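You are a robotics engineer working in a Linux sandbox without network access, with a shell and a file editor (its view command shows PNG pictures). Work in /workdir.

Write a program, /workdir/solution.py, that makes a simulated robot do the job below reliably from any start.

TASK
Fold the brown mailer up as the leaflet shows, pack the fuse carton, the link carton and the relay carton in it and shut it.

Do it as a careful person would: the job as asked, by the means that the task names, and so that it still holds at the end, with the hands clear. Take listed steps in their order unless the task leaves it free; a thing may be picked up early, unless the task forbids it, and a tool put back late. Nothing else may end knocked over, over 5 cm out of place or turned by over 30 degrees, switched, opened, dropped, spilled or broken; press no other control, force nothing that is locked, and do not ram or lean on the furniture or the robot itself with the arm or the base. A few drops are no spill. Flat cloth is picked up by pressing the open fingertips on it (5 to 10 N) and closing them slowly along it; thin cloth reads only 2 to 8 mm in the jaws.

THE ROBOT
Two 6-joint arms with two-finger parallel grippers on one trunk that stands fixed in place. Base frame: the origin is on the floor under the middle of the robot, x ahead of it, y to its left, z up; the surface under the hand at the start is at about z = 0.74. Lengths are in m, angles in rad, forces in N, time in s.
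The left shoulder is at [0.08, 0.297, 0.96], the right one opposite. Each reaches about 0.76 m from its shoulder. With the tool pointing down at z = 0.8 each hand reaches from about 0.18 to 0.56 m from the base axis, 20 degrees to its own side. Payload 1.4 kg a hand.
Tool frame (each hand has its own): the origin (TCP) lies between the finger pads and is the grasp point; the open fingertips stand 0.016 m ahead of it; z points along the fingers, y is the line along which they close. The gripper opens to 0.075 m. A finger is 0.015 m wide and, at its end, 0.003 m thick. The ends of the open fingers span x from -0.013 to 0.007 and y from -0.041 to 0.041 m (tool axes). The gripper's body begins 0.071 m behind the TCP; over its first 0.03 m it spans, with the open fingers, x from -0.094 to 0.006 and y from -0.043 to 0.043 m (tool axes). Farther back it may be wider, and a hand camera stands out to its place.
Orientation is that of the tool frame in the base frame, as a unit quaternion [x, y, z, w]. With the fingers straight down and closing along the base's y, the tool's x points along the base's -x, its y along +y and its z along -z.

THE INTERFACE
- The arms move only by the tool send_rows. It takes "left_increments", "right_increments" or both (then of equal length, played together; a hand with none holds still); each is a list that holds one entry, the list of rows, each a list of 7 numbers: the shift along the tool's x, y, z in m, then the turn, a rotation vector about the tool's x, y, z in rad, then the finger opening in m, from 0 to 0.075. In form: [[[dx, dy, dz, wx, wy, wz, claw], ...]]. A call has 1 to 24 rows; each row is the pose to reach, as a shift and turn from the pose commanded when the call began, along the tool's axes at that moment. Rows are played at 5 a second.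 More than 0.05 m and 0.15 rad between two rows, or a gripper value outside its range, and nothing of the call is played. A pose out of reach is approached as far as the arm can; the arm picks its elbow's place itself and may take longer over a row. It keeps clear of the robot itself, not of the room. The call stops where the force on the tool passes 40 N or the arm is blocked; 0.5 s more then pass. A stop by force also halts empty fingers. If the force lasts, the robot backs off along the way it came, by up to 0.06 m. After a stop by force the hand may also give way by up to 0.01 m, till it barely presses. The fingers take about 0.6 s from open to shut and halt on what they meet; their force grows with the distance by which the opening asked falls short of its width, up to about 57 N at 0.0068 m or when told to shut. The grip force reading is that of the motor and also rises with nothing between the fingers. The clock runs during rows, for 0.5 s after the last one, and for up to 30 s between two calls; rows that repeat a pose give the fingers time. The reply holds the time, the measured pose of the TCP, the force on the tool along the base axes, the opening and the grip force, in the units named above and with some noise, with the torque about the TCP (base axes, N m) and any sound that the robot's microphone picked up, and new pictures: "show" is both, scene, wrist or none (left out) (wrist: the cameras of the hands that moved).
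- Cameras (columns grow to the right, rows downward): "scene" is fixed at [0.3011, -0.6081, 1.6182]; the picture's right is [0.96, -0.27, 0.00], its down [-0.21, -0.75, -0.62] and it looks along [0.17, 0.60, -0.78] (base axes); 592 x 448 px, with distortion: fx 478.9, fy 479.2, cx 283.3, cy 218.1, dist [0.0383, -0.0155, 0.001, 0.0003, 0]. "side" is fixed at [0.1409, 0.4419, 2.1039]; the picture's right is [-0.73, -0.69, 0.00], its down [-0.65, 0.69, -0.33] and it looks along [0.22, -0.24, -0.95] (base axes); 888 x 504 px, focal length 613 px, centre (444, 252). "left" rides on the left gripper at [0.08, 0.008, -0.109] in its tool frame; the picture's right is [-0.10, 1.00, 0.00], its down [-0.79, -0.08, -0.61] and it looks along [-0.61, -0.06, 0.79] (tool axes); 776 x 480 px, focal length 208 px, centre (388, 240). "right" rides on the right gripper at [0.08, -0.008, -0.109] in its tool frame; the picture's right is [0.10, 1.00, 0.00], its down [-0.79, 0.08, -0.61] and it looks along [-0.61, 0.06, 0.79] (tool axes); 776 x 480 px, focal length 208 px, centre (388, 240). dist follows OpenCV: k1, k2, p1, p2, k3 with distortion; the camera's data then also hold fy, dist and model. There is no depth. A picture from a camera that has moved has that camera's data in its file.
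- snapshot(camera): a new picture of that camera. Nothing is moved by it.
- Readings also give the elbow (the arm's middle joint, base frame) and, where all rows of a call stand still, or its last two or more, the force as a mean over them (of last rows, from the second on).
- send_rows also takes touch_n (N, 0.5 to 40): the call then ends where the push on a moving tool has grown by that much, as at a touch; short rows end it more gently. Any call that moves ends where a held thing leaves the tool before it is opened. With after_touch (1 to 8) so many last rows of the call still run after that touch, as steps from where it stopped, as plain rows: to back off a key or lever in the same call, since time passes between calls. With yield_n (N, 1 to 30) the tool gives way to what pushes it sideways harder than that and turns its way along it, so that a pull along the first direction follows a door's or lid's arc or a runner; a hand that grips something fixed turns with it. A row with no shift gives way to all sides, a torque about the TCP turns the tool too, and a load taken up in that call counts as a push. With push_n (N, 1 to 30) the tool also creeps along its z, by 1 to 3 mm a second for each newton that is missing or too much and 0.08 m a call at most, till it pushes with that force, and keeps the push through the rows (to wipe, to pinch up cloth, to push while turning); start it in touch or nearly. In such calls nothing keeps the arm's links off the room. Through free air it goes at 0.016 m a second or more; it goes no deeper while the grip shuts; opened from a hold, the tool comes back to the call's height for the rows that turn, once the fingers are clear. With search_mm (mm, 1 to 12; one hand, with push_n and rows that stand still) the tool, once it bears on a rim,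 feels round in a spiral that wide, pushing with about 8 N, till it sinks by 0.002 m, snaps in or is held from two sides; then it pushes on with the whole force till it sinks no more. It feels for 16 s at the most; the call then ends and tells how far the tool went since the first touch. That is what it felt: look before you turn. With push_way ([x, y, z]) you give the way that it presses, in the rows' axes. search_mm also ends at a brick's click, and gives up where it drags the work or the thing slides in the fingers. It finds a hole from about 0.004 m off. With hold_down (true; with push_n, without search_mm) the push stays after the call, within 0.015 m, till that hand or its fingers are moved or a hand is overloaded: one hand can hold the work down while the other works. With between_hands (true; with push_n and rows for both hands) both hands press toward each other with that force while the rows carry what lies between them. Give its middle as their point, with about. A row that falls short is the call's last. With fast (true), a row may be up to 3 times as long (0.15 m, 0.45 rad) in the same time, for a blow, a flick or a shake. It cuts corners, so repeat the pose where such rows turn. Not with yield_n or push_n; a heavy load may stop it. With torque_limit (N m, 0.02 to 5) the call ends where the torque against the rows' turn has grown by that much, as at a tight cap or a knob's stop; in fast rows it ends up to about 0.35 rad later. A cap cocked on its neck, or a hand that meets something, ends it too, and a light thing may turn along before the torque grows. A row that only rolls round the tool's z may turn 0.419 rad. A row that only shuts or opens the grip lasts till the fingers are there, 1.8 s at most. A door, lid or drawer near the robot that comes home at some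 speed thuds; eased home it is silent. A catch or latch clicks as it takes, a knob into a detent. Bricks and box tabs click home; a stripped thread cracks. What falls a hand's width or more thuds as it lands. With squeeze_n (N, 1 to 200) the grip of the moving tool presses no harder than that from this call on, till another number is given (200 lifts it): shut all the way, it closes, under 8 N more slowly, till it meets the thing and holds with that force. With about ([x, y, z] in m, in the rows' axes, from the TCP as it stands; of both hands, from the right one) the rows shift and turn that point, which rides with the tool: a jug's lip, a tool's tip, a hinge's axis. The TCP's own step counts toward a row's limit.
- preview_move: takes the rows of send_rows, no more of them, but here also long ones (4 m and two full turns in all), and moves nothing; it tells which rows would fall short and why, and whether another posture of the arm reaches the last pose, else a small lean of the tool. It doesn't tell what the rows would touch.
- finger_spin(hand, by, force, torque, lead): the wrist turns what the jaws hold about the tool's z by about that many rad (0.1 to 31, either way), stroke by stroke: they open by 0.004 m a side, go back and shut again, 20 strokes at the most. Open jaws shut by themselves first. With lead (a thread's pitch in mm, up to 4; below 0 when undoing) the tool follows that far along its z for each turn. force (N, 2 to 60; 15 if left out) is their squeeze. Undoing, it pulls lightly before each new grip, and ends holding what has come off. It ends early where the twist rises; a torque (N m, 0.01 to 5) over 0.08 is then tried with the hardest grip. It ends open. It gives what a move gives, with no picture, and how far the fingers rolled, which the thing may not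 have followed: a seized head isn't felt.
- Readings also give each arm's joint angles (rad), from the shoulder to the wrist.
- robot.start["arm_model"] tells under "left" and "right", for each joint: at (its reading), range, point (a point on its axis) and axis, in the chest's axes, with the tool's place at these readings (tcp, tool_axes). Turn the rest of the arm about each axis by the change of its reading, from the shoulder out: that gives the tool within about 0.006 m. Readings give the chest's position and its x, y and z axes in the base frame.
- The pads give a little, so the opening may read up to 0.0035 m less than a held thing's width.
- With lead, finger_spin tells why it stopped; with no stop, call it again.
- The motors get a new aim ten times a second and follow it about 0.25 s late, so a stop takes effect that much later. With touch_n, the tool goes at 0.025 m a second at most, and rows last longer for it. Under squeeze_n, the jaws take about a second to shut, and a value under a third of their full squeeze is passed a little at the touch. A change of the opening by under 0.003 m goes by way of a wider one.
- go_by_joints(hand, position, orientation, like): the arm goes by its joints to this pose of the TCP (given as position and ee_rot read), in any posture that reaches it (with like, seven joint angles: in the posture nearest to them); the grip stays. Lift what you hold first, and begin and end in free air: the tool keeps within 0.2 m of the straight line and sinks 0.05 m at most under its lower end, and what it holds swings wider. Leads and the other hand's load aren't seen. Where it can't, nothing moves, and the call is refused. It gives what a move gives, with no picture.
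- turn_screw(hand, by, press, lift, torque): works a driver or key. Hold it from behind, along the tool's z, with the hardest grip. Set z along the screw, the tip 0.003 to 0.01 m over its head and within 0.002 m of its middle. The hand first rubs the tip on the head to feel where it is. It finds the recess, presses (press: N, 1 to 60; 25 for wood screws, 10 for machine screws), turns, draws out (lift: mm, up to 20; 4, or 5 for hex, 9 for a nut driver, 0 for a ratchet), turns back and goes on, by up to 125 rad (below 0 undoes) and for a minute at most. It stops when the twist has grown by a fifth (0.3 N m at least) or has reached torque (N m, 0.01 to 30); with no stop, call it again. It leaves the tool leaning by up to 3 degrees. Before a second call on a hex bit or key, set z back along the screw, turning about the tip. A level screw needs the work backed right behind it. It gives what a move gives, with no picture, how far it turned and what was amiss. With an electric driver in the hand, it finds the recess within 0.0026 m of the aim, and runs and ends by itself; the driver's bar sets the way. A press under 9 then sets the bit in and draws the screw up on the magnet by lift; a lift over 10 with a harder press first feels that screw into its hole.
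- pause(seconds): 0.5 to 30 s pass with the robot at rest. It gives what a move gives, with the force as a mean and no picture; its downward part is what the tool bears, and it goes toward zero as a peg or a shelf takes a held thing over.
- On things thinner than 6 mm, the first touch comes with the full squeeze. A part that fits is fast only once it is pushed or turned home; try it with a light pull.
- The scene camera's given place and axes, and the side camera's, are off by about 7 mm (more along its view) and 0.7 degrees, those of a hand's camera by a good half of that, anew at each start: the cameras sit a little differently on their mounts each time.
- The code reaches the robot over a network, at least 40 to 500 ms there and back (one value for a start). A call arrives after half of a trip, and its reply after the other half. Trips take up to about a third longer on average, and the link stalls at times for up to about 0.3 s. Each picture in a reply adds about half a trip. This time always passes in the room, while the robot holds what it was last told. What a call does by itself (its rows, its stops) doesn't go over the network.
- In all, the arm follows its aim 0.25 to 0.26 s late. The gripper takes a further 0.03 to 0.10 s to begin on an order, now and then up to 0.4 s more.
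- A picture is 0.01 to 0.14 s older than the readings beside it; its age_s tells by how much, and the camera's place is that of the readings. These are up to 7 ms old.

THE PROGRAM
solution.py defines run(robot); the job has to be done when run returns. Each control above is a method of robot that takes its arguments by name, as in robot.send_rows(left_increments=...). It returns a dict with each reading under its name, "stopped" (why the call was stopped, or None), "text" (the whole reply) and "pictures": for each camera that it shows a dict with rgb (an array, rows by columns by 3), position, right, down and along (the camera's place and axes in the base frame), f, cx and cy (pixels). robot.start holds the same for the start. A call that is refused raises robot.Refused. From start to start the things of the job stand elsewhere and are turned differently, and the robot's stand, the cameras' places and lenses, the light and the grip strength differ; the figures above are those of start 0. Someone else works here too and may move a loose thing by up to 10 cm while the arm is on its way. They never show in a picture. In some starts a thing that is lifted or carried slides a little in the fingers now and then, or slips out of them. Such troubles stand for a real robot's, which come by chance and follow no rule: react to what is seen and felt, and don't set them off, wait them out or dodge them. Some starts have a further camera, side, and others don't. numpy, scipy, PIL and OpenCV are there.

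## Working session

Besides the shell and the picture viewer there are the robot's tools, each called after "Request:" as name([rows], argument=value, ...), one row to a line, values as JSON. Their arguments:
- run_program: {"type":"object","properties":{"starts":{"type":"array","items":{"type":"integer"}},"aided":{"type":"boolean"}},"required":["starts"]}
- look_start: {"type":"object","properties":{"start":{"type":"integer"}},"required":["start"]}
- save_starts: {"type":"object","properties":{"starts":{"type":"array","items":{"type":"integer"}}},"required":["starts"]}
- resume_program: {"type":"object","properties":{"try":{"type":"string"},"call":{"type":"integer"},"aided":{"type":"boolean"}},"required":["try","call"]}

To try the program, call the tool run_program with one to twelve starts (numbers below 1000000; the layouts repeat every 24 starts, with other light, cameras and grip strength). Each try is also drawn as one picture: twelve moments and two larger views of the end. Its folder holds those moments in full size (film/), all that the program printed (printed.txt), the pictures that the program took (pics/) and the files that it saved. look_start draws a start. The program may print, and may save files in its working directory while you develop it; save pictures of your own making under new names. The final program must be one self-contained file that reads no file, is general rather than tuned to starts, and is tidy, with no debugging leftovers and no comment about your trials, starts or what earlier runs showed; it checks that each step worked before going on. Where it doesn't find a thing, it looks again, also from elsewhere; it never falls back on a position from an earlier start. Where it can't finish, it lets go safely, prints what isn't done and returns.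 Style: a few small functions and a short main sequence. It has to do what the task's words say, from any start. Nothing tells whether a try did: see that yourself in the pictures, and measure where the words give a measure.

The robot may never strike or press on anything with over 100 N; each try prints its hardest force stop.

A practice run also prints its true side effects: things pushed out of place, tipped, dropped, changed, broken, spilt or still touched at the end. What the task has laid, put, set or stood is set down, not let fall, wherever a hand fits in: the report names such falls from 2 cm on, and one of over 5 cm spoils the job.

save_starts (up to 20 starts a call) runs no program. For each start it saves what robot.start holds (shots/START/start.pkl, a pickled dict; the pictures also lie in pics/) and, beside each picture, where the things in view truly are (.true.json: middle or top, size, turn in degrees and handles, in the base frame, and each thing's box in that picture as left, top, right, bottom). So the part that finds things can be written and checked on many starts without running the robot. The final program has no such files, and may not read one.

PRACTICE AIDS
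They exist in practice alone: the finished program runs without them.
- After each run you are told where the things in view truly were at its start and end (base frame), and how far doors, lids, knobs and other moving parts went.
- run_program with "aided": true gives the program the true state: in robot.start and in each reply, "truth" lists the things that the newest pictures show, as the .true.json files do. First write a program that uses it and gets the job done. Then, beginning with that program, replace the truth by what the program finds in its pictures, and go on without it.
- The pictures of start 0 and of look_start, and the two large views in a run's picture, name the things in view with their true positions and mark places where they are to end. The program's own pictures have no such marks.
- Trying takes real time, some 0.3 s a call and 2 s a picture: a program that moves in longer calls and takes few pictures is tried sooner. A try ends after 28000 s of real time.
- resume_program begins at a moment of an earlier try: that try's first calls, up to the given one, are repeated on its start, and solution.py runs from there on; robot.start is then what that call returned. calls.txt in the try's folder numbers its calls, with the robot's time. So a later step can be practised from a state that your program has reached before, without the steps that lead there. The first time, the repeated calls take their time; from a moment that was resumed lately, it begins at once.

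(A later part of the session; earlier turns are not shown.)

```bash
cd /workdir; cat src/50_fold.py
```

```text
FRICTION = 0.65


class Worker:
    """A hand at the mailer. Its steps are given from the mailer's middle: x to the hand's own side, y away."""

    def __init__(self, mailer, side, heading=-90):
        self.mailer, self.cell, self.hand = mailer, mailer.cell, mailer.cell.hands[side]
        self.side, self.heading, self.flip = side, heading, np.diag([1, side, 1, 1])

    @property
    def other(self):
        return Worker(self.mailer, -self.side, self.heading)

    @property
    def frame(self):
        return self.mailer.pose @ pose(axes=turn(Z, -90 - self.heading)) @ np.diag([self.side, 1, 1, 1])

    def placed(self, step):
        step = moved(self.frame, step)
        return Step(step.pose @ self.flip, step.gap, step.push * np.repeat([1, self.side], 3))

    def local(self, tool):
        return inv(self.frame) @ tool @ self.flip

    def move(self, *steps, **options):
        self.cell.move({self.hand: [self.placed(step) for step in steps]}, **options)

    def look(self, expect=()):
        self.mailer.look("scene", self.hand.name, expect=expect)

    def approach(self, step):
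        """Swing to a step near the mailer, look from there, and follow if it has been moved meanwhile."""
        for _ in range(3):
            self.cell.swing({self.hand: self.placed(step)})
            self.look()
            if norm(offset(self.hand.step.pose, self.placed(step).pose)[:3]) < 15:
                return
        raise Trouble("the mailer does not stay in its place")

    def shift(self, *shifts, gap=None, **options):
        """Stop pressing, then go to places given from where the hand is."""
        here = Step(self.local(self.hand.step.pose), self.hand.gap if gap is None else gap)
        self.move(here, here, *[shifted(here, shift) for shift in shifts], **options)

    def pinch(self, step):
        self.move(step._replace(gap=0), settle=3, squeeze_n=200)
        self.check_pinch()

    def check_pinch(self):
        require(1.2 < self.hand.opening < 6, "the fingers do not hold the card")


def shifted(step, shift):
    return Step(pose(shift) @ step.pose, step.gap)


def toward(angle):
    return turn(-Y, angle) @ X


def leaning(angle, tilt=35):
    """Tool axes for fingers that lie flat on a panel which has risen by this angle."""
    return turn(-Y, angle - 90) @ pointing(90, tilt)


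def arc(start, end):
    return np.linspace(start, end, int(abs(end - start) / 7) + 2)


def through(shape, *stages):
    """The steps that shape gives as its numbers pass through the stages."""
    return [shape(*stage) for pair in zip(stages, stages[1:]) for stage in np.linspace(*pair, 6)[1:]]


def rest(cell, *hands, out=370):
    cell.swing({hand: Step(pose([300, -hand.side * out, 960], pointing(0, 0)), 60) for hand in hands or cell.hands.values()})


def survey(mailer):
    """Find the blank, and picture it from postures like those of the work to come."""
    cell, shots = mailer.cell, []
    postures = [((230, 0, 110), leaning(90, 28)), ((190, 0, 90), leaning(40)), ((150, 60, 110), pointing(134, 38, -120)),
                ((60, -20, 90), leaning(90)), ((40, 0, 90), leaning(122)), ((25, -59, 90), pointing(180, 33)),
                ((60, -60, 100), pointing(90, 0)), ((200, -90, 180), pointing(100, 5))]
    rest(cell)
    views = cell.views()
    mailer.pose = lying(400, 0, -90)
    for worker in Worker(mailer, -1), Worker(mailer, 1):
        for place, axes in postures:
            cell.swing({worker.hand: worker.placed(touch(np.array(place), axes, 16 * Z, 60))})
            shots.append((*cell.views(worker.hand.name), worker.hand, worker.hand.joints))
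        rest(cell, worker.hand)
    scene, = cell.views("scene")
    require(np.mean(scene.table[views[0].card]) < 0.004, "the blank has been moved meanwhile")
    mailer.find(views)
    calibrate(cell, mailer, scene, shots)


def press(worker, place, axes, gap, force):
    steps = [touch(place, axes, (6, 0, 16), gap, -push * Z) for push in (0, force)]
    worker.cell.swing({worker.hand: worker.placed(shifted(steps[0], 90 * Z))})
    worker.move(shifted(steps[0], 6 * Z))
    worker.move(*steps, speed=15)


def glide(middle, way, degrees):
    """Stages of a turn about a point which at the same time goes its way."""
    return [pose(share * way) @ hinge(middle, Z, share * degrees) for share in np.linspace(0, 1, 12)]


def upright(hand, place):
    """The steepest tool axes with which the arm reaches a place on the table."""
    way = (place - hand.chain.points[0])[:2]
    heading = np.degrees(np.arctan2(way[1], way[0]))
    return pointing(heading, max(-8, (norm(way) - 440) / 4.3), -heading)


def press_tracks(cell, stages):
    """The ways of two small panels, one for each hand, that stay in easy reach for as many stages as can be."""
    spots = [(x, y, CARD) for x, y in both_halves([(0, -85), (127, -88), (135, 0), (203, 0), (127, 88), (118, 185), (0, 265)])]
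    tracks = np.array([carry(stage, spots) for stage in stages]).swapaxes(0, 1)

    def merit(pair):
        reach = np.max([norm((track - hand.chain.points[0])[:, :2], axis=1) for track, hand in zip(pair, cell.hands.values())], 0)
        fine = (reach < 520) & (np.min(pair, 0)[:, 0] > 345) & ((pair[0] - pair[1])[:, 1] > 170)
        return np.cumprod(fine).sum(), -reach.max()

    best = max(((left, right) for left in tracks for right in tracks), key=merit)
    require(merit(best)[0] > 1, "the blank cannot be reached with both hands")
    return np.array(best)[:, :merit(best)[0]]


def drag(mailer, way, degrees):
    """Slide and turn the flat blank under the fingertips of both hands."""
    cell, paths = mailer.cell, {}
    stages = [stage @ mailer.pose for stage in glide(carry(mailer.pose, MIDDLE), 1.1 * way, 1.1 * degrees)]
    for hand, places in zip(cell.hands.values(), press_tracks(cell, stages)):
        pushes = [8 * (FRICTION * step / (norm(step) + 0.05) - Z) for step in np.diff(places, axis=0, append=places[-1:])]
        paths[hand] = [touch(place, upright(hand, place), (3, 0, 16), 0, push) for place, push in zip(places, pushes)]
    cell.swing({hand: shifted(path[0], 70 * Z) for hand, path in paths.items()})
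    cell.move({hand: [shifted(path[0], 6 * Z)] for hand, path in paths.items()})
    cell.move({hand: [shifted(path[0], 0 * Z), *path] for hand, path in paths.items()}, speed=25)
    cell.move({hand: [shifted(path[-1], height * Z) for height in (0, 90)] for hand, path in paths.items()})
    note(f" drag {len(places)} aimed {stages[len(places) - 1][:2, 3].round()} {heading_of(stages[len(places) - 1]):.0f}")


def sideways(side, out):
    """The pose at which the front wall faces one hand and the lid the other."""
    return lying(403, -side * out, 90 - 90 * side)


def line_up(mailer, side):
    """Bring the blank near, then turn it sideways."""
    goal = sideways(side, 38) @ hinge(MIDDLE, Z, 12 * side)
    for _ in range(9):
        mailer.search()
        way, degrees = carry(goal, MIDDLE) - carry(mailer.pose, MIDDLE), heading_of(goal @ inv(mailer.pose))
        if abs(way[0]) < 15 and abs(way[1]) < 20 and abs(degrees) < 18:
            return rest(mailer.cell)
        drag(mailer, way, degrees if norm(way) < 70 else 0)
    raise Trouble("the blank does not follow the fingers")


def span(worker, crease, width, now):
    """Grip a panel between its crease and its edge and tip it up, so that the edge stays off the table."""
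    x, y, _ = crease = crease + CARD / 2 * Z
    width = (width * toward(now) + CARD / 2 * toward(now - 90))[0]
    gap, wide, angle = width + 7, min(75, width + 12), 52 - now

    def at_edge(clear, push=0 * Z):
        return touch(np.array([x + width + clear, y, 0]), leaning(84, 14), (6, -gap / 2, 16), gap, push)

    def at_crease(tip, order, down, share=1):
        """One fingertip holds the crease down with its share of the force while the hand tips about it."""
        spread = order if order == gap else np.interp(tip, [9, 26], [gap - 2, width])
        force = down * Z + np.interp(tip, [-2.6, 6, 30, 50], [0, 5.5, 5.5, 1]) * toward(tip)
        return touch(crease - np.interp(tip, [9, 26], [inside, inside - 3.5]) * X, leaning(90 + tip, 14),
                     (6, spread / 2, 16), order, -force, (6, spread * (share - 0.5), 16))

    worker.approach(shifted(at_edge(5), 65 * Z))
    worker.move(shifted(at_edge(5), 6 * Z))
    worker.move(at_edge(5, -2 * Z), at_edge(-2, -2 * Z - 2 * X), speed=20, settle=1)
    inside = x + 2 - carry(worker.local(worker.hand.at), (6, gap / 2, 16))[0]
    with suppress(Trouble):
        worker.move(at_crease(-2.6, gap, 4, 0.5), at_crease(-2.6, gap, 13, 0.85), settle=2)
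        for down, share, squeeze in (13, 0.85, 9), (20, 0.9, 9), (20, 0.9, 17):
            worker.move(at_crease(-2.6, 0, down, share), settle=1, squeeze_n=squeeze)
        note(" span closed")
        worker.move(*[at_crease(tip, 0, 20) for tip in (-2, -1.2, -0.4, 0.4, 1.2, 3, 6, 9, 13, 17, *arc(21, angle))], speed=40)
        note(f" span {angle:.0f} inside {inside:.0f} g {worker.hand.opening - width:.1f}")
        if worker.hand.opening > width - 12:
            worker.move(*[at_crease(angle - 12, order, down) for order, down in [(0, 15), (wide, 7), (wide, 0)]], speed=40)
    worker.shift(15 * Z, speed=40, squeeze_n=200)
    worker.move(shifted(at_edge(5), 65 * Z))


def on_card(crease, angle, reach, force=0 * Z):
    """The fingers pinching a panel that stands at an angle, so far from its crease."""
    return touch(crease + reach * toward(angle), leaning(angle), 16 * Z, 0, force)


def take_edge(worker, name, crease, width):
    """Tip a flat panel up, get the outer finger under it and pinch it. Gives how far from the crease."""
    angles, reach = worker.mailer.angles, width - 24
    for _ in range(5):
        if angles[name] + angles["back"] < 18:
            span(worker, crease * [1, 1, 0] + CARD / 2 * Z, width, max(0, angles[name]))
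            worker.look({name: angles[name] + 12})
    now = angles[name] + angles["back"]
    require(now >= 18, "the edge stays on the table")
    ready, way = on_card(crease, max(38, now - 12), reach), 35 * (X if now < 50 else toward(now))
    ready = ready._replace(gap=2 * (reach * toward(38)[2] - 8) / toward(38)[0])
    worker.cell.swing({worker.hand: worker.placed(shifted(ready, way + 45 * Z))})
    worker.move(shifted(ready, way), ready, speed=40)
    worker.pinch(ready)
    note("scoop")
    return reach


def work_crease(worker, steps, seconds, **options):
    """Card springs back: bend the panel far over and let the crease set there."""
    worker.move(*steps, **options)
    for waited in range(0, seconds, 30):
        worker.cell.pause(min(30, seconds - waited))
    note("over")


def let_go(worker, gap=26, back=60):
    worker.shift(0 * Z, -back * worker.local(worker.hand.at)[:3, 2], gap=gap, speed=60)
    note(" left")


def tow(worker, goal):
    """Slide the mailer to a pose by the wall that the hand pinches."""
    mailer, hand = worker.mailer, worker.hand
    stages = glide(mailer.pose[:3, 3], (goal - mailer.pose)[:3, 3], heading_of(goal @ inv(mailer.pose)))
    worker.cell.move({hand: [moved(stage, hand.step) for stage in stages]})
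    mailer.pose = goal


def raise_front(mailer, side):
    worker, crease = Worker(mailer, side, 90 - 90 * side), np.array([59, 28, CARD / 2])
    mailer.loose = ["front"]
    reach = take_edge(worker, "front", crease, 62.7)
    over = [on_card(crease, angle, reach, -angle / 35 * Z) for angle in arc(84, 139)]
    work_crease(worker, [on_card(crease, angle, reach, -2 * Z) for angle in arc(38, 84)] + over, 60)
    worker.move(*over[::-1])
    tow(worker, sideways(side, -62))
    let_go(worker)
    rest(worker.cell, worker.hand)
    mailer.look(expect={"front": 83})
    require(mailer.angles["front"] > 70, "the front wall has sprung back")


def raise_back(mailer, side):
    """The back wall is led by the tuck flap, at the far end of the lid, while the other hand holds the floor down."""
    worker, crease = Worker(mailer, side, 90 + 90 * side), np.array([59, 0, CARD / 2])
    mailer.loose, now = ["front", "tuck"], max(0, mailer.angles["back"])
    reach = take_edge(worker, "tuck", crease + 177.2 * toward(now), 57.1)
    mailer.loose.append("back")

    def lift(angle, force=0):
        return on_card(crease + 177.2 * toward(angle), np.interp(angle, [48, 142], [38, 112]), reach,
                       1.5 * toward(angle + 90) - force * toward(angle))

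    press(worker.other, np.array([20, -10, CARD]), leaning(74, 16), 0, 12)
    worker.move(*[lift(angle) for angle in arc(now + 3, 98)], lift(98, 5))
    note(" 98")
    worker.other.shift(75 * toward(80), [140, 0, 80])
    rest(worker.cell, worker.other.hand)
    over = [lift(angle, np.interp(angle, [98, 125], [5, 3])) for angle in arc(98, 142)]
    work_crease(worker, over, 60)
    worker.move(*over[::-1], *[lift(angle, 3) for angle in arc(98, 84)])
    let_go(worker)
    worker.shift([-130, 0, 10])
    mailer.look(expect={"back": 79, "tuck": -7})
    require(mailer.angles["back"] > 60, "the back wall has sprung back")


def front_grip(gap=0, force=0):
    return touch(np.array([25, -59, 40]), pointing(180, 33), 16 * Z, gap, -force * Z)


def release(mailer):
    if mailer.holder:
        let_go(Worker(mailer, mailer.holder.side))
        rest(mailer.cell, mailer.holder)
        mailer.holder = None


def hold_front(worker):
    """Pinch the front wall and press it to the table."""
    def ready():
        return moved(hinge(-59 * Y, X, 90 - worker.mailer.angles["front"]), front_grip(30))

    if worker.mailer.holder is not worker.hand:
        release(worker.mailer)
        worker.approach(shifted(ready(), 60 * Z))
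        worker.move(ready(), speed=60)
        worker.pinch(ready())
        worker.mailer.holder = worker.hand
        worker.move(front_grip(0, 8))
        note(" hold front")


def face_robot(worker):
    hold_front(worker)
    worker.move(front_grip(0, 1))
    tow(worker, lying(420, 0, -90))
    worker.move(front_grip(0, 8))
    worker.mailer.look()
    require(abs(heading_of(worker.mailer.pose) + 90) < 8, "the mailer has not turned along")


def fold_ear(worker, name):
    """Lead an ear round its upright crease with a fingertip."""
    wall, crease, axis, _ = PANELS[name, 1]
    along, force, axes = (-89, 0, pointing(190, 35)) if wall == "front" else (89, 0.7, pointing(134, 38, -120))
    angles = worker.mailer.angles

    def lead(angle, clear=6):
        frame = panel_frames(angles)[wall] @ hinge(crease, axis, angle)
        spot = np.interp(angle, [0, 60], [147, 139]), along, -clear
        return touch(carry(frame, spot), axes, 16 * Z, 0, force * angle / 150 * frame[:3, 2])

    hold_front(worker.other)
    worker.approach(shifted(lead(0, 30), [70, 0, 60]))
    worker.move(shifted(lead(0, 30), 40 * X), lead(0, 30))
    work_crease(worker, [lead(angle) for angle in arc(0, 152)], 20, speed=50)
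    worker.move(*[lead(angle) for angle in arc(152, 70)], speed=50)
    worker.shift([70, -10, 40])
    worker.look({(name, worker.side): 88})
    require(angles[name, worker.side] > 65, f"the {name} has sprung back")


def tuck_grip(angles, gap=0, force=0):
    frames, nod = panel_frames(angles), sum(angles.get(name, 0) for name in ("back", "lid", "tuck")) - 90
    return touch(carry(frames["tuck"], (56, 273, CARD / 2)), turn(X, max(4 - nod / 2, nod)) @ pointing(180, 42), 16 * Z, gap,
                 -force * frames["lid"][:3, 1])


def pinch_tuck(worker):
    """Take the standing lid by the corner of its tuck flap and draw it upright."""
    angles = worker.mailer.angles
    worker.approach(shifted(tuck_grip(angles, 70), [90, -20, 0]))
    worker.move(shifted(tuck_grip(angles, 70), 60 * X), tuck_grip(angles, 70), tuck_grip({"back": 90}, 30), speed=60)
    worker.pinch(tuck_grip({"back": 90}))
    worker.move(tuck_grip({"back": 90}, force=5), speed=40)
    note(" upright")


def raise_side(worker):
    """Lift the mailer so that the fingers get under a side flap, set it down again and lead the flap up to the ears."""
    def under(angle):
        """At first the flap's edge rests on the sloping back of the shut fingers, then their tip leads it."""
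        edge, slope = [103.4, 0, CARD / 2] + 130 * toward(angle) + CARD / 2 * toward(angle - 90), max(angle, 49)
        tip = edge - np.interp(angle, [12, 50], [20, 25]) * toward(slope) + 3.5 * toward(slope - 90)
        return touch(tip + np.interp(angle, [30, 80], [-42, -15]) * Y, leaning(33, 25), 16 * Z)

    worker.approach(shifted(under(12), [40, 0, 50]))
    worker.other.move(front_grip(), moved(pose(32 * Z) @ hinge(np.array([25, 0, 40]), Y, 3), front_grip()))
    note("lifted")
    worker.move(shifted(under(12), 40 * X), under(12), speed=50)
    worker.other.move(front_grip(), front_grip(0, 14), speed=50)
    note("down")
    worker.move(*[under(angle) for angle in arc(12, 90)], speed=60)
    note(" under")
    worker.look({("outer", worker.side): 84})
    require(worker.mailer.angles["outer", worker.side] > 55, "the side flap has not come up")
    worker.move(*through(astride_side, (90, 83, 43, 33, 22), (90, 128, 47, 40, 22)), speed=50)
    note(" 135")
    worker.move(*through(astride_side, (90, 128, 47, 40, 22), (90, 136, 55, 46, 10), (80, 153, 53, 44, 8), (70, 166, 50, 42, 6)), speed=50)
    note("prebent")


def astride_side(outer, inner, reach, lean, clear=4.5, force=0):
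    """One finger so far down the inner wall, the other behind the outer wall, as these point at their angles."""
    top, outward = [103.4, -5, CARD / 2] + 63 * toward(outer) + 3.4 * toward(outer + 90), toward(outer - 90)
    tip = top + reach * toward(inner) + 4.5 * toward(inner - 90)
    gap = np.clip(((top - tip) @ outward + clear) / (toward(lean - 90) @ outward), 1, 75)
    return touch(tip, leaning(lean, 25), (0, gap / 2, 16), gap, -force * Z, (0, gap / 2, 4))


def seat_tabs(worker):
    """Bring the inner wall round till its tabs spring into their slots, then press them home by the wall top."""
    flat, pressed, steep = (90, 213, 17, 33, 6, 0), (90, 213, 17, 33, 6, 18), (90, 250, 50, 79, 4.5, 0)
    worker.move(*through(astride_side, (90, 190, 38, 52, 4.5, 0), (90, 232, 47, 66, 4.5, 0), steep), speed=50)
    for _ in range(3):
        note(" steep")
        worker.move(*through(astride_side, steep, (90, 267, 45, 89, 4.5, 0), (90, 270, 49, 90, 4.2, 0)), speed=10, settle=2)
        note(" home")
        worker.move(astride_side(90, 270, 54, 90, 4.2), speed=10, settle=1)
        note(" slid")
        worker.move(astride_side(90, 266, 55, 89, 5), settle=2)
        note(" eased")
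        worker.move(*through(astride_side, (90, 266, 55, 89, 5, 0), steep, (90, 222, 35, 53, 6, 0), flat, pressed), speed=50, settle=2)
        note("pressed")
        if worker.cell.clicks:
            break
        worker.move(*through(astride_side, pressed, (90, 236, 15, 58, 4.5, 8), steep), speed=20)
    worker.move(astride_side(*flat), *[shifted(astride_side(90, 195, 20, 35, 10), shift) for shift in (3 * Z, [60, -20, 50])], speed=60)


def roll_side(worker):
    """Roll a side flap over the ears. For the first one the other hand draws the back wall upright, so that its ear lies low."""
    mailer, holder = worker.mailer, worker.other
    outer, rim, inner = [(name, worker.side) for name in ("outer", "rim", "inner")]
    hold_front(holder)
    if mailer.angles[inner]:
        worker.approach(shifted(astride_side(55, 160, 42, 35, 14), [40, 0, 60]))
        worker.move(shifted(astride_side(55, 160, 42, 35, 14), [30, 0, 20]), astride_side(70, 166, 50, 42, 6), speed=50)
    else:
        raise_side(worker)
    mailer.angles.update({outer: 74, rim: 80, inner: 10})
    if mailer.angles["inner", holder.side]:
        worker.cell.pause(15)
    else:
        release(mailer)
        pinch_tuck(holder)
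    worker.move(*through(astride_side, (70, 166, 50, 42, 6), (82, 174, 44, 46, 5), (90, 190, 38, 52, 4.5)), speed=50)
    note(" astride 190")
    mailer.angles.update({outer: 52, rim: 55, inner: 60})
    seat_tabs(worker)
    if not mailer.holder:
        let_go(holder, 40, 50)
    rest(worker.cell, *[hand for hand in worker.cell.hands.values() if hand is not mailer.holder])
    require(worker.cell.clicks, "the tabs have not clicked home")
    mailer.angles.update({outer: 90, rim: 90, inner: 90, "back": 86, "front": 87, "tuck": 2,
                          ("front ear", worker.side): 90, ("back ear", worker.side): 90})
    mailer.loose, worker.cell.clicks = ["lid"], 0
    mailer.look()
```

```bash
cd /workdir; cat src/60_pack.py src/70_shut.py src/90_main.py
```

```text
SHELF = [(530, 385), (470, 462), (440, 395), (420, 535)]


def seek(cell, *cartons):
    """Look for cartons, from other places too, and give their poses."""
    views = []
    for out in (370, 520, 240):
        rest(cell, out=out)
        views += cell.views()
        frames = [locate(views, carton) for carton in cartons]
        if all(frame is not None for frame in frames):
            return frames
    raise Trouble("a carton is not found")


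def carton_grip(carton, tilt=32, lean=0, skew=0, quarters=0):
    """The open fingers at two sides of a carton, in its own axes."""
    axes = turn(Z, skew + 90 * quarters) @ turn(X, lean) @ pointing(0, tilt)
    return touch((carton.size[2] - 15) * Z, axes, 16 * Z, min(75, carton.size[1 - quarters] + 24 + abs(skew) / 2))


def all_grips(carton):
    """Grips for a carton that lies anyhow, the plainest first."""
    turns = product((10, 0, 20, 32, 43), (0, 8, -8), (0, 12, -12, 24, -24, 35, -35), range(1 + (carton.size[0] < 60)))
    return [carton_grip(carton, *each) for each in sorted(turns, key=lambda each: np.abs(each) @ [0, 2, 1, 20])]


def first_in_reach(hand, frames, grips):
    """The first pose of a carton, taken from either end, and the first grip with which the hand reaches it."""
    for frame, grip in product(frames, grips):
        for end in sorted([frame, frame @ hinge(Z, Z, 180)], key=lambda end: -(end @ grip.pose)[:, 0] @ hand.step.pose[:, 0]):
            if hand.reaches(*[shifted(moved(end, grip), height * Z) for height in (0, 70)]):
                return end, grip
    return None, None


def nearer_hand(cell, frame):
    return cell.left if frame[1, 3] > 0 else cell.right


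def pick(cell, carton, frame, grips, height):
    """Lift a carton with the first of the grips that is in reach. Gives the hand and how it holds the carton."""
    hand = nearer_hand(cell, frame)
    for looks in range(4):
        frame, grip = first_in_reach(hand, [frame], grips)
        require(grip, f"the {carton.name} is out of reach")
        above = shifted(moved(frame, grip), 70 * Z)
        if looks and row_count(hand.step, above, 50) < 3:
            break
        cell.swing({hand: above})
        frame = locate(cell.views(hand.name, "scene"), carton)
        require(frame is not None, f"the {carton.name} is no longer there")
    cell.move({hand: [above, shifted(above, -48 * Z)]}, speed=60)
    cell.move({hand: [shifted(above, -70 * Z)]}, speed=25)
    hand.berth = hand.step._replace(gap=0)
    cell.move({hand: [hand.berth]}, settle=4, squeeze_n=25)
    cell.move({hand: [shifted(hand.berth, height * Z)]}, speed=60)
    note(f"picked {carton.name}", hand.name)
    require(hand.opening > 20, f"the {carton.name} is not in the fingers")
    skew = (heading_of(grip.pose @ hinge(Z, Z, 90)) + 45) % 90 - 45
    return hand, moved(hinge(Z, Z, -skew), grip._replace(gap=0))


def set_down(cell, hand, step, height, clear):
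    cell.move({hand: [shifted(step, height * Z), shifted(step, 8 * Z)]})
    cell.move({hand: [step._replace(push=np.r_[-2 * Z, 0, 0, 0])]}, speed=20)
    note(" down")
    step, hand.berth = step._replace(gap=min(75, hand.opening + clear)), None
    cell.move({hand: [step, step, step, shifted(step, max(70, height) * Z)]}, speed=60)


def park(mailer, carton):
    """Set a carton aside, clear of the blank and of the hands' ways, and turned as it is to be packed."""
    cell = mailer.cell
    frame, *others = seek(cell, carton, *[other for other in CARTONS if other != carton])
    hand, grip = pick(cell, carton, frame, all_grips(carton), 40)
    taken = np.concatenate([mailer.outline(), *[carry(other, np.outer([-1, 0, 1], 40 * X)) for other in others]])
    spots = sorted([lying(x, -hand.side * y, 0) for x, y in SHELF], key=lambda spot: -min(60, *norm(taken - spot[:3, 3], axis=1)))
    spot, grip = first_in_reach(hand, spots, [grip])
    require(grip, "no free place is in reach")
    set_down(cell, hand, moved(spot, grip), 40, 20)


def pack(mailer, carton):
    cell, place, grips = mailer.cell, pose([*carton.place, CARD], turn(Z, 90)), [carton_grip(carton)]
    release(mailer)
    frame, = seek(cell, carton)
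    inside = all(abs(inv(mailer.pose) @ frame)[:2, 3] < [95, 57])
    if not inside and (abs(frame[1, 0]) > 0.5 or not first_in_reach(nearer_hand(cell, frame), [frame], grips)[1]):
        park(mailer, carton)
        frame, = seek(cell, carton)
    hand, grip = pick(cell, carton, frame, grips, 79 if inside else 40)
    beside = moved(mailer.pose @ pose([230 * hand.side, 0, 82], turn(Z, 90)), grip)
    cell.move({hand: [beside if inside else shifted(beside, -42 * Z)]})
    mailer.look("scene", hand.name)
    cell.move({hand: [beside]})
    set_down(cell, hand, moved(mailer.pose @ place, grip), 79, 7)
    note("packed", hand.name)
    require(shows(*cell.views(hand.name), carton, mailer.pose @ place), f"the {carton.name} is not seen in the mailer")
    cell.move({hand: [shifted(beside, 18 * Z)._replace(gap=60)]})


def fold_wing(worker):
    """One finger leads the wing round, the other stays behind the lid, till they pinch it almost flat."""
    _, crease, axis, _ = PANELS["wing", 1]
    angles = worker.mailer.angles

    def astride(angle, clear=5, behind=18):
        lid = panel_frames(angles)["lid"]
        tip = carry(lid @ hinge(crease, axis, angle), (136, 192, -clear))
        gap = np.clip(carry(lid, (0, 192, -behind))[1] - tip[1], 1, 75)
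        return touch(tip, turn(X, 9 - angle / 13) @ pointing(180, 60), (0, gap / 2, 16), gap)

    hold_front(worker.other)
    worker.approach(shifted(astride(0, 30), [70, -15, 50]))
    worker.move(shifted(astride(0, 30), 40 * X), astride(0, 30))
    work_crease(worker, [astride(angle) for angle in arc(0, 160)] + [astride(163, 0, 0)], 8, speed=50)
    worker.move(*[astride(angle) for angle in arc(160, 75)], speed=50)
    worker.shift([50, -65, 20])
    worker.look({("wing", worker.side): 95})
    require(angles["wing", worker.side] > 75, "the wing has sprung back")


def fold_tuck(worker):
    """Crease the tuck flap, with the lid leant back to suit the wrist."""
    steps = [tuck_grip({"back": 88, "lid": lid, "tuck": tuck}, force=2) for lid, tuck in np.linspace((0, 12), (-30, 108), 14)]
    hold_front(worker.other)
    pinch_tuck(worker)
    worker.move(*steps, speed=70)
    note(" tuck bent")
    worker.check_pinch()
    worker.move(tuck_grip({"back": 88, "lid": -15, "tuck": 84}), tuck_grip({"back": 88, "tuck": 58}), speed=70)
    let_go(worker, 40, 60)
    worker.mailer.angles.update(lid=-6, tuck=58)


def hold_side(worker):
    """Take the outer edge of a side wall's top between the fingertips and press it down, clear of the lid's way."""
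    def at_edge(out, up, force=0):
        return touch(np.array([99 + out, -25, 66 + up]), leaning(42, 20), (6, 4.5, 16), 9, -force * (Z + X / 8))

    worker.approach(at_edge(60, 50))
    worker.move(at_edge(25, 8), speed=60)
    worker.move(at_edge(6, 3.5), at_edge(-3, 3), at_edge(-3, 0), at_edge(-3, 0, 16), speed=20, settle=2)
    note("holds", worker.hand.name)
    require(norm((worker.hand.at - worker.hand.step.pose)[:3, 3]) < 12, "the fingers have slid off the side wall")


def shut(worker):
    """Draw the lid forward, take its corner between the fingers so that the tuck flap curls in, and press it home."""
    angles = worker.mailer.angles

    def astride(lid, depth, nod, tilt, gap, back, down):
        """The far finger's tip on the lid, so deep behind the tuck flap's crease, pushing back and down."""
        spot = carry(panel_frames({"back": 90, "lid": lid})["lid"], (15, 236.2 - depth, 0))
        return touch(spot, turn(X, nod) @ pointing(180, tilt), (6, -gap / 2, 16), gap, back * Y - down * Z)

    def lead(*stages):
        for pair in zip(stages, stages[1:]):
            worker.move(*through(astride, *pair), speed=40)
            note(f" lead {pair[1][:3]}")

    start = angles["lid"] + 1.5 * (angles["back"] - 90) - 16, 12, 8, 46, 1, 0, 0
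    release(worker.mailer)
    hold_side(worker.other)
    worker.approach(shifted(astride(*start), [130, 0, 25]))
    worker.move(shifted(astride(*start), 25 * Z), astride(*start), speed=60)
    lead(start, (47, 12, -5, 48, 1, 0, 0), (48, 14, -5, 48, 52, 0, 0), (50, 26, 19, 46, 50, 1, 1.5), (53, 36, 28, 39, 42, 2, 2.5),
         (71, 37, 44, 29, 42, 2.5, 2), (82, 36, 20, 27, 38, 1, 2), (87, 34, 0, 25, 38, 0, 2), (90, 34, -3, 25, 38, 0, 8))
    note("pressed", worker.hand.name)
    worker.cell.pause(20)
    for each in worker, worker.other:
        each.shift(20 * Z, [70, -20, 90], speed=60)
    rest(worker.cell)
    worker.mailer.look(expect={"back": 90, "lid": 90, "tuck": 90})
    note("shut")
    require(angles["lid"] > 72, "the lid has come up again")


def withdraw(cell, hand):
    """Put back a carton that the hand carries, let go of anything else, and back out of the work."""
    if hand.berth and hand.opening > 15:
        cell.move({hand: [shifted(hand.step, (hand.berth.pose[2, 3] + 79 - hand.step.pose[2, 3]) * Z)]})
        set_down(cell, hand, hand.berth, 79, 20)
    here, hand.berth = Step(hand.step.pose, min(75, hand.opening + 20)), None
    if here.pose[2, 3] < 940 or here.pose[0, 3] > 340:
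        out = shifted(here, -60 * here.pose[:3, 2])
        for step in here, out, shifted(out, [0, -40 * hand.side, max(0, 870 - out.pose[2, 3])]):
            cell.move({hand: [step]}, speed=60, settle=1, squeeze_n=200)


def attempt(mailer, work, *arguments):
    """Do a piece of work; where it goes wrong, back off, look for the mailer and begin again."""
    cell = mailer.cell
    for number in range(4):
        try:
            if number and work is not survey:
                mailer.search()
            return work(*arguments)
        except (Trouble, cell.robot.Refused) as trouble:
            print(f"{work.__name__}: {trouble}")
        mailer.holder = None
        for hand, move in product(cell.hands.values(), (withdraw, rest)):
            with suppress(Trouble, cell.robot.Refused):
                move(cell, hand)
    raise Trouble(f"{work.__name__} keeps going wrong")


def fold_up(mailer, do):
    do(survey, mailer)
    for carton in CARTONS:
        do(park, mailer, carton)
    side = 1 if abs(heading_of(mailer.pose)) < 90 else -1
    first, second = Worker(mailer, side), Worker(mailer, -side)
    do(line_up, mailer, side)
    do(raise_front, mailer, side)
    do(raise_back, mailer, -side)
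    do(face_robot, second)
    for worker, name in product((first, second), ("back ear", "front ear")):
        do(fold_ear, worker, name)
    for worker in second, first:
        do(roll_side, worker)


def fill(mailer, do):
    for carton in CARTONS:
        do(pack, mailer, carton)


def close(mailer, do):
    left, right = Worker(mailer, -1), Worker(mailer, 1)
    do(fold_wing, right)
    do(fold_wing, left)
    do(fold_tuck, left)
    do(shut, left)


def run(robot):
    mailer = Mailer(Cell(robot))
    stages = {"folding the mailer up": fold_up, "packing the cartons": fill, "shutting the mailer": close}
    for done, stage in enumerate(stages.values()):
        try:
            stage(mailer, partial(attempt, mailer))
        except Trouble as trouble:
            print(f"Stopped, as {trouble}. Not done: {', '.join(list(stages)[done:])}.")
            return
    print("The mailer is folded, packed and shut.")
```

```bash
cd /workdir; cat src/10_kin.py src/20_model.py src/25_view.py src/40_see.py
```

```text
import re
from collections import namedtuple
from contextlib import suppress
from functools import partial
from itertools import product

import cv2
import numpy as np
from numpy.linalg import inv, norm
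from scipy.ndimage import map_coordinates
from scipy.optimize import least_squares
from scipy.spatial.transform import Rotation

TABLE = 740.0
X, Y, Z = np.eye(3)
WRIST = np.array([-44, 0, -166])


def turn(axis, degrees):
    return cv2.Rodrigues(np.radians(degrees) * np.asarray(axis, float))[0]


def pose(place=(0, 0, 0), axes=np.eye(3)):
    result = np.eye(4)
    result[:3, :3], result[:3, 3] = axes, place
    return result


def lying(x, y, heading):
    return pose([x, y, TABLE], turn(Z, heading))


def heading_of(frame):
    return np.degrees(np.arctan2(frame[1, 0], frame[0, 0]))


def hinge(point, axis, degrees):
    axes = turn(axis, degrees)
    return pose(point - axes @ point, axes)


def carry(frame, points):
    return np.asarray(points, float) @ frame[:3, :3].T + frame[:3, 3]


def nudge(six):
    return pose(six[:3], cv2.Rodrigues(np.asarray(six[3:], float))[0])


def offset(start, end):
    """Shift and rotation vector from one pose to another, in the axes of the first."""
    step = np.linalg.inv(start) @ end
    return np.r_[step[:3, 3], Rotation.from_matrix(step[:3, :3]).as_rotvec()]


class Chain:
    """Kinematics of one arm."""

    def __init__(self, model, chest):
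        self.used = [i for i, (low, high) in enumerate(model["range"]) if high > low]
        self.home = np.array(model["at"])[self.used]
        self.limits = np.array(model["range"])[self.used] + [0.01, -0.01]
        self.points = 1000 * (np.array(model["point"])[self.used] + chest)
        axes = np.array(model["axis"])[self.used]
        self.axes = axes / np.linalg.norm(axes, axis=1)[:, None]
        self.tool = pose(1000 * (np.array(model["tcp"]) + chest),
                         Rotation.from_matrix(np.transpose(model["tool_axes"])).as_matrix())

    def links(self, joints):
        frame, frames = np.eye(4), []
        for point, axis, angle in zip(self.points, self.axes, np.degrees(joints - self.home)):
            frame = frame @ hinge(point, axis, angle)
            frames.append(frame)
        return np.array(frames)

    def forward(self, joints):
        """The tool's pose and its Jacobian."""
        frames = self.links(joints)
        tool = frames[-1] @ self.tool
        axes = np.einsum("nij,nj->ni", frames[:, :3, :3], self.axes)
        points = np.einsum("nij,nj->ni", frames[:, :3, :3], self.points) + frames[:, :3, 3]
        return tool, np.c_[np.cross(axes, tool[:3, 3] - points), axes].T

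    def guess(self, goal):
        """The start posture, swung round toward a pose."""
        now, then = [np.arctan2(*(carry(p, WRIST) - self.points[0])[1::-1]) for p in (self.tool, goal)]
        return np.r_[self.home[0] + self.axes[0, 2] * (then - now), self.home[1:5], 0]

    def inverse(self, goal, joints, bend=lambda joints: joints, slack=0.12):
        """Joint angles for a pose of the tool, or None. With a joint at the end of its range the tool may lean by slack."""
        for _ in range(40):
            tool, jacobian = self.forward(bend(joints))
            miss = (offset(tool, goal).reshape(2, 3) @ tool[:3, :3].T).ravel()
            step = np.linalg.lstsq(jacobian, miss, rcond=1e-7)[0]
            step = np.linalg.lstsq(jacobian * (np.clip(joints + step, *self.limits.T) != joints), miss, rcond=1e-7)[0]
            if abs(step).max() < 5e-5:
                return joints if norm(miss[:3]) < 0.5 and norm(miss[3:]) < slack else None
            joints = np.clip(joints + step * min(1, 0.4 / abs(step).max()), *self.limits.T)
        return None


def pointing(heading, tilt, roll=0):
    """Tool axes: the fingers lean from straight down by tilt toward heading, then roll."""
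    return turn(Z, heading) @ turn(Y, 180 - tilt) @ turn(Z, -roll)


# The blank as it lies flat, in mm: x to the right, y toward the lid, z up from the table.
CARD = 3.0
MIDDLE = np.array([0, 45, CARD])


def both_halves(half):
    return half + [(-x, y) for x, y in half[::-1]]


def blank_panels():
    """name: (parent, point on the crease, axis of the crease, outline)"""
    ear = [(100, 62), (151, 62), (154.5, 66), (154.5, 104), (130, 117.5), (100, 120)]
    panels = {
        "floor": (None, (0, 0), X, both_halves([(103.4, -59), (103.4, 59)])),
        "front": ("floor", (0, -59), -X, both_halves(
            [(4, -112), (8, -115), (10, -121.7), (100, -121.7), (100, -59)])),
        "back": ("floor", (0, 59), X, both_halves([(100, 59), (100, 121.8)])),
        "lid": ("back", (0, 121.8), X, both_halves([(92, 121.8), (92, 236.2)])),
        "tuck": ("lid", (0, 236.2), X, both_halves(
            [(87.3, 236.2), (87.3, 271), (84.4, 282), (76, 290.4), (65, 293.3)])),
    }
    for side in (1, -1):
        for name, parent, crease, outline in [
            ("front ear", "front", 100, [(x, -y) for x, y in ear[::-1]]),
            ("back ear", "back", 100, ear),
            ("outer", "floor", 103.4, [(103.4, -60), (166.4, -60), (166.4, 60), (103.4, 60)]),
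            ("rim", ("outer", side), 166.4, [(166.4, -56), (173.2, -56), (173.2, 56), (166.4, 56)]),
            ("inner", ("rim", side), 173.2, [(173.2, -56), (233.5, -53), (233.5, 53), (173.2, 56)]),
            ("wing", "lid", 92, [(92, 124), (102, 126), (115, 133), (130, 148), (146, 172),
                                 (146, 211), (92, 229.5)]),
        ]:
            panels[name, side] = (parent, (side * crease, 0), -side * Y,
                                  [(side * x, y) for x, y in outline[::side]])
    return {name: (parent, np.r_[point, CARD / 2], axis, np.array(outline, float))
            for name, (parent, point, axis, outline) in panels.items()}


PANELS = blank_panels()


def panel_frames(angles):
    frames = {None: np.eye(4)}
    for name, (parent, point, axis, _) in PANELS.items():
        frames[name] = frames[parent] @ hinge(point, axis, angles.get(name, 0))
    return frames


def edge_samples():
    """Points along the edges of all panels: the panel's number, the point, and the way the edge runs."""
    samples = []
    for number, (*_, outline) in enumerate(PANELS.values()):
        for start, way in zip(outline, np.roll(outline, -1, 0) - outline):
            count = max(1, int(norm(way) / 5))
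            samples += [(number, [*(start + way * (i + 0.5) / count), 0], [*(way / norm(way)), 0]) for i in range(count)]
    return [np.array(column) for column in zip(*samples)]


EDGES = edge_samples()
SLABS = [np.array([(x, y, z) for x, y in outline for z in (0, CARD)]) for *_, outline in PANELS.values()]


def camera_pose(picture):
    axes = np.transpose([picture["right"], picture["down"], picture["along"]])
    return pose(1000 * np.array(picture["position"]), Rotation.from_matrix(axes).as_matrix())


class View:
    """A picture, its colours, and the pose of its camera."""

    def __init__(self, picture, eye):
        self.eye = eye
        self.focal = np.array([picture["f"], picture.get("fy", picture["f"])])
        self.centre = np.array([picture["cx"], picture["cy"]])
        self.distortion = np.array(picture.get("dist", np.zeros(5)), float)
        rgb = cv2.GaussianBlur(np.float32(picture["rgb"]), (0, 0), 0.6)
        self.hsv = cv2.cvtColor(rgb, cv2.COLOR_RGB2HSV)
        self.tint = (rgb[..., 0] - rgb[..., 1]) / (rgb.sum(2) + 20)
        self.table = (self.tint < -0.06) & self.coloured(170, 25, 0.15) & (self.hsv[..., 2] > 45)
        self.card = (self.tint > 0.035) & self.coloured(31, 12, 0.22) | (self.hsv[..., 2] < 100) & self.coloured(52, 18, 0.27)
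        self.cover = np.float32(self.card) - self.table

    def coloured(self, hue, spread, saturation):
        return (abs((self.hsv[..., 0] - hue + 180) % 360 - 180) < spread) & (self.hsv[..., 1] > saturation) & (self.hsv[..., 2] > 25)

    def project(self, points, frames=np.eye(4)):
        """Pixels of points that are given in one frame, or each in its own."""
        frames = inv(self.eye) @ frames
        points = np.einsum("...ij,...j->...i", frames[..., :3, :3], points) + frames[..., :3, 3]
        flat = points[..., :2] / np.maximum(points[..., 2:], 10)
        k1, k2, p1, p2, k3 = self.distortion
        square = np.minimum((flat ** 2).sum(-1, keepdims=True), 1.5)
        scale = 1 + square * (k1 + square * (k2 + square * k3)) + 2 * flat @ [[p2], [p1]]
        return self.centre + self.focal * (flat * scale + square * [p2, p1])

    def ground(self, pixels, height=0):
        """Where the rays through pixels come down to a height over the table."""
        flat = cv2.undistortPoints(((pixels - self.centre) / self.focal).reshape(-1, 1, 2), np.eye(3), self.distortion)
        rays = np.c_[flat[:, 0], np.ones(len(flat))] @ self.eye[:3, :3].T
        return self.eye[:3, 3] + rays * (TABLE + height - self.eye[2, 3]) / np.minimum(rays[:, 2:], -0.01)

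    def silhouette(self, frames):
        mask = np.zeros(self.tint.shape, np.uint8)
        counts = [len(slab) for slab in SLABS]
        pixels = np.int32(16 * self.project(np.concatenate(SLABS), np.repeat(frames, counts, 0)))
        for corners in np.split(pixels, np.cumsum(counts[:-1])):
            cv2.fillConvexPoly(mask, cv2.convexHull(corners), 1, shift=4)
        return mask

    def overlap(self, frames):
        """How much more card than table the picture shows where the panels would be."""
        mask = self.silhouette(frames)
        return cv2.mean(self.cover, mask)[0] * cv2.countNonZero(mask)

    def match(self, frames, reach):
        """Pair the panels' outline with nearby borders of card and table. Gives the misses as a function of frames."""
        panel, points, along = [np.concatenate([column, column]) for column in EDGES]
        low, high, ahead = [self.project(points + shift, frames[panel]) for shift in (0, CARD * Z, along)]
        normal = (ahead - low)[:, ::-1] * np.repeat([[1, -1], [-1, 1]], len(panel) // 2, 0)
        normal /= norm(normal, axis=1, keepdims=True) + 1e-9
        points = points + np.outer(((high - low) * normal).sum(1) > 0, CARD * Z)
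        pixels = self.project(points, frames[panel])
        free = map_coordinates(self.silhouette(frames), (pixels + 2.5 * normal).T[::-1], order=0, cval=1) == 0
        panel, points, pixels, normal = panel[free], points[free], pixels[free], normal[free]

        steps = np.arange(-reach - 2.5, reach + 2.6, 0.5)
        line, cover = [map_coordinates(image, (pixels + steps[:, None, None] * normal).T[::-1], order=1)
                       for image in (self.tint, self.cover)]
        drop = (line[:, 4:-6] - line[:, 6:-4]) * (cover[:, :-10] - cover[:, 10:] > 1.5)
        best, found = drop.argmax(1), drop.max(1) > 0.01
        ramp = np.take_along_axis(line, best[:, None] + np.arange(11), 1)[found]
        border = steps[best[found]] + (((ramp - ramp[:, -1:]) / (ramp[:, :1] - ramp[:, -1:])).clip(0, 1).sum(1) - 0.5) / 2
        return lambda frames: ((self.project(points[found], frames[panel[found]]) - pixels[found]) * normal[found]).sum(1) - border


def fit_edges(views, arrange, spread, reaches):
    """The numbers, likely within spread, for which the panels that arrange gives fit the borders in the views."""
    numbers, unit = np.zeros(len(spread)), np.eye(len(spread))
    for reach in reaches:
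        frames = arrange(numbers * spread)
        matches = [view.match(frames, reach) for view in views]

        def misses(numbers):
            frames = arrange(numbers * spread)
            return np.concatenate([match(frames) for match in matches])

        miss, change = misses(numbers), 0 * numbers
        slopes = np.array([misses(numbers + 1e-3 * way) - miss for way in unit]) / 1e-3
        for tolerance in np.geomspace(reach, reach / 5, 6):
            weighed = slopes * 0.2 / (1 + ((miss + change @ slopes) / tolerance) ** 2)
            change = -np.linalg.solve(weighed @ slopes.T + unit, weighed @ miss + numbers)
        numbers += change
    miss = misses(numbers)
    trace("fit", len(miss), np.median(np.r_[abs(miss), 9]).round(2), numbers.round(1) if len(numbers) == 18 else "")
    if len(miss) < 40 or np.median(abs(miss)) > 1.2:
        raise Trouble("the mailer's outline is not found in the pictures")


def climb(merit, numbers, steps):
    """Change one number after another, by ever smaller steps, as long as the merit grows."""
    numbers, best = np.array(numbers, float), merit(numbers)
    for scale in (4, 2, 1):
        before = None
        while best != before:
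            before = best
            for change in np.r_[np.diag(steps), -np.diag(steps)] * scale:
                if (value := merit(numbers + change)) > best:
                    numbers, best = numbers + change, value
    return numbers


class Mailer:
    """Where the mailer is and how far each of its panels is folded, as last seen."""

    def __init__(self, cell):
        self.cell, self.pose, self.angles = cell, None, dict.fromkeys(PANELS, 0)
        self.loose, self.free, self.holder = [], [], None

    def numbers(self):
        return np.r_[self.pose[:2, 3], heading_of(self.pose), [self.angles[name] for name in self.free]]

    def arrange(self, numbers):
        self.pose = lying(*numbers[:3])
        self.angles.update(zip(self.free, numbers[3:]))
        return self.pose @ np.array([frame for name, frame in panel_frames(self.angles).items() if name])

    def outline(self):
        panel, points, _ = EDGES
        return np.array([carry(frame, point) for frame, point in zip(self.arrange(self.numbers())[panel], points)])

    def merit(self, views):
        def overlap(numbers):
            frames = self.arrange(numbers)
            return sum(view.overlap(frames) for view in views)
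        return overlap

    def find(self, views):
        """Search the whole table."""
        borders = [view.card & (cv2.dilate(np.uint8(view.table), np.ones((7, 7))) > 0) for view in views]
        places = [place for view, border in zip(views, borders) if border.any()
                  for place in view.ground(np.argwhere(border)[::5, ::-1]) if norm(place[:2]) < 750]
        require(places, "no card is seen on the table")
        self.free, merit = [], self.merit(views)
        starts = [(*(np.median(places, 0) - turn(Z, heading) @ MIDDLE)[:2], heading) for heading in range(0, 360, 30)]
        self.arrange(max((climb(merit, start, [8, 8, 3]) for start in starts + [self.numbers()]), key=merit))
        for name in self.loose:
            self.free = [name]
            self.arrange(max([self.numbers()] + [[*self.numbers()[:3], angle] for angle in range(0, 91, 10)], key=merit))

    def fit(self, views):
        def likely(numbers):
            return merit(numbers) - 3 * abs(numbers - start).sum() - norm((numbers - start)[3:]) ** 2 / 3

        count, merit = len(self.free), self.merit(views)
        start = best = self.numbers()
        for steps in [1, 1, 0.4], [5, 5, 2]:
            best = climb(likely, best, steps + count * [2])
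        fit_edges(views, lambda change: self.arrange(best + change), np.array([20, 20, 10] + count * [4]), [8, 5, 3])

    def search(self):
        views = self.cell.views()
        self.find(views)
        self.free = list(self.loose)
        self.fit(views)

    def look(self, *cameras, expect=()):
        """Measure the mailer anew. expect: the angles toward which panels have just been folded."""
        views, expect = self.cell.views(*cameras), dict(expect)
        self.free = [name for name in PANELS if name in expect or name in self.loose]
        before, merit = self.numbers(), self.merit(views)
        self.angles.update(expect)
        way = self.numbers() - before
        self.arrange(before + way * max(np.linspace(0, 1, 7), key=lambda share: merit(before + share * way) + 150 * share))
        self.fit(views)


def calibrate(cell, mailer, scene, shots):
    """Learn from pictures of the flat blank how the arms are misread and how the cameras sit."""
    start, eye, mounts = mailer.numbers(), cell.scene, {hand: hand.mount for hand in cell.hands.values()}

    def arrange(numbers):
        cell.scene = scene.eye = eye @ nudge(numbers[3:9])
        for (hand, mount), own in zip(mounts.items(), numbers[9:].reshape(2, 3, 6)):
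            shoulder = pose(hand.chain.points[0])
            hand.bias, hand.mount, hand.base = own[0], mount @ nudge(own[1]), shoulder @ nudge(own[2]) @ inv(shoulder)
        for view, hand, joints in shots:
            view.eye = hand.true(joints) @ hand.mount
        return mailer.arrange(start + numbers[:3])

    arm = np.r_[0.01, 0.01, 0.01, 0.05, 0.03, 0.03, np.repeat([4, 0.007, 15, 0.02], 3)]
    fit_edges([scene] + [view for view, *_ in shots], arrange,
              np.r_[40, 40, 8, np.repeat([10, 0.012], 3), arm, arm], [40, 30, 20, 12, 6, 3, 3])


Carton = namedtuple("Carton", "name size colour place")
CARTONS = [Carton("fuse carton", (85, 34, 28), (358, 16, 0.5), (-48, 6)),
           Carton("link carton", (75, 40, 24), (50, 9, 0.58), (45, 6)),
           Carton("relay carton", (50, 36, 30), (218, 16, 0.5), (-3, 6))]
CORNERS = np.array([(x, y, z) for x in (-0.5, 0.5) for y in (-0.5, 0.5) for z in (0, 1)])
COMPASS = np.array([turn(Z, angle)[:2, 0] for angle in range(0, 360, 15)]).T


def spot_carton(view, carton):
    """The poses at which a carton would look like a patch of its colour in a view, each with its miss in mm."""
    sides, label = view.coloured(*carton.colour), (view.cover == 0) & (view.hsv[..., 2] > 125)
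    mask = cv2.morphologyEx(np.uint8(sides | label), cv2.MORPH_CLOSE, np.ones((5, 5)))
    patches = cv2.connectedComponents(cv2.morphologyEx(mask, cv2.MORPH_OPEN, np.ones((3, 3))))[1]
    found = []
    for patch in np.flatnonzero(np.bincount(patches[sides & (patches > 0)]) > 20):
        pixels = np.argwhere(patches == patch)[:, ::-1]
        extent, middle = (pixels @ COMPASS).max(0) + 0.5, view.ground(pixels.mean(0), carton.size[2] / 2)[0]
        if norm(middle[:2]) < 950 and middle[0] > 150:
            fit = min((least_squares(lambda numbers: (view.project(CORNERS * carton.size, lying(*numbers)) @ COMPASS).max(0) - extent,
                                     [*middle[:2], heading], max_nfev=15) for heading in (5, 65, 125)), key=lambda fit: fit.cost)
            miss = np.sqrt(np.mean(fit.fun ** 2))
            if miss < 0.8 + 0.04 * np.ptp(pixels, axis=0).mean():
                found.append(((miss + 0.5) * norm(middle - view.eye[:3, 3]) / view.focal[0], lying(*fit.x)))
    return found


def locate(views, carton):
    """The pose of a carton according to the view that shows it best, or None."""
    return min([spot for view in views for spot in spot_carton(view, carton)], key=lambda spot: spot[0], default=(0, None))[1]


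def shows(view, carton, frame):
    """Whether a view has a carton's colour where that carton should be."""
    mask = np.zeros(view.tint.shape, np.uint8)
    cv2.fillConvexPoly(mask, cv2.convexHull(np.int32(view.project(CORNERS * carton.size, frame))), 1)
    trace("shows", np.sum(view.coloured(*carton.colour) & (mask > 0)) / max(1, mask.sum()))
    return np.sum(view.coloured(*carton.colour) & (mask > 0)) > 0.04 * mask.sum()
```

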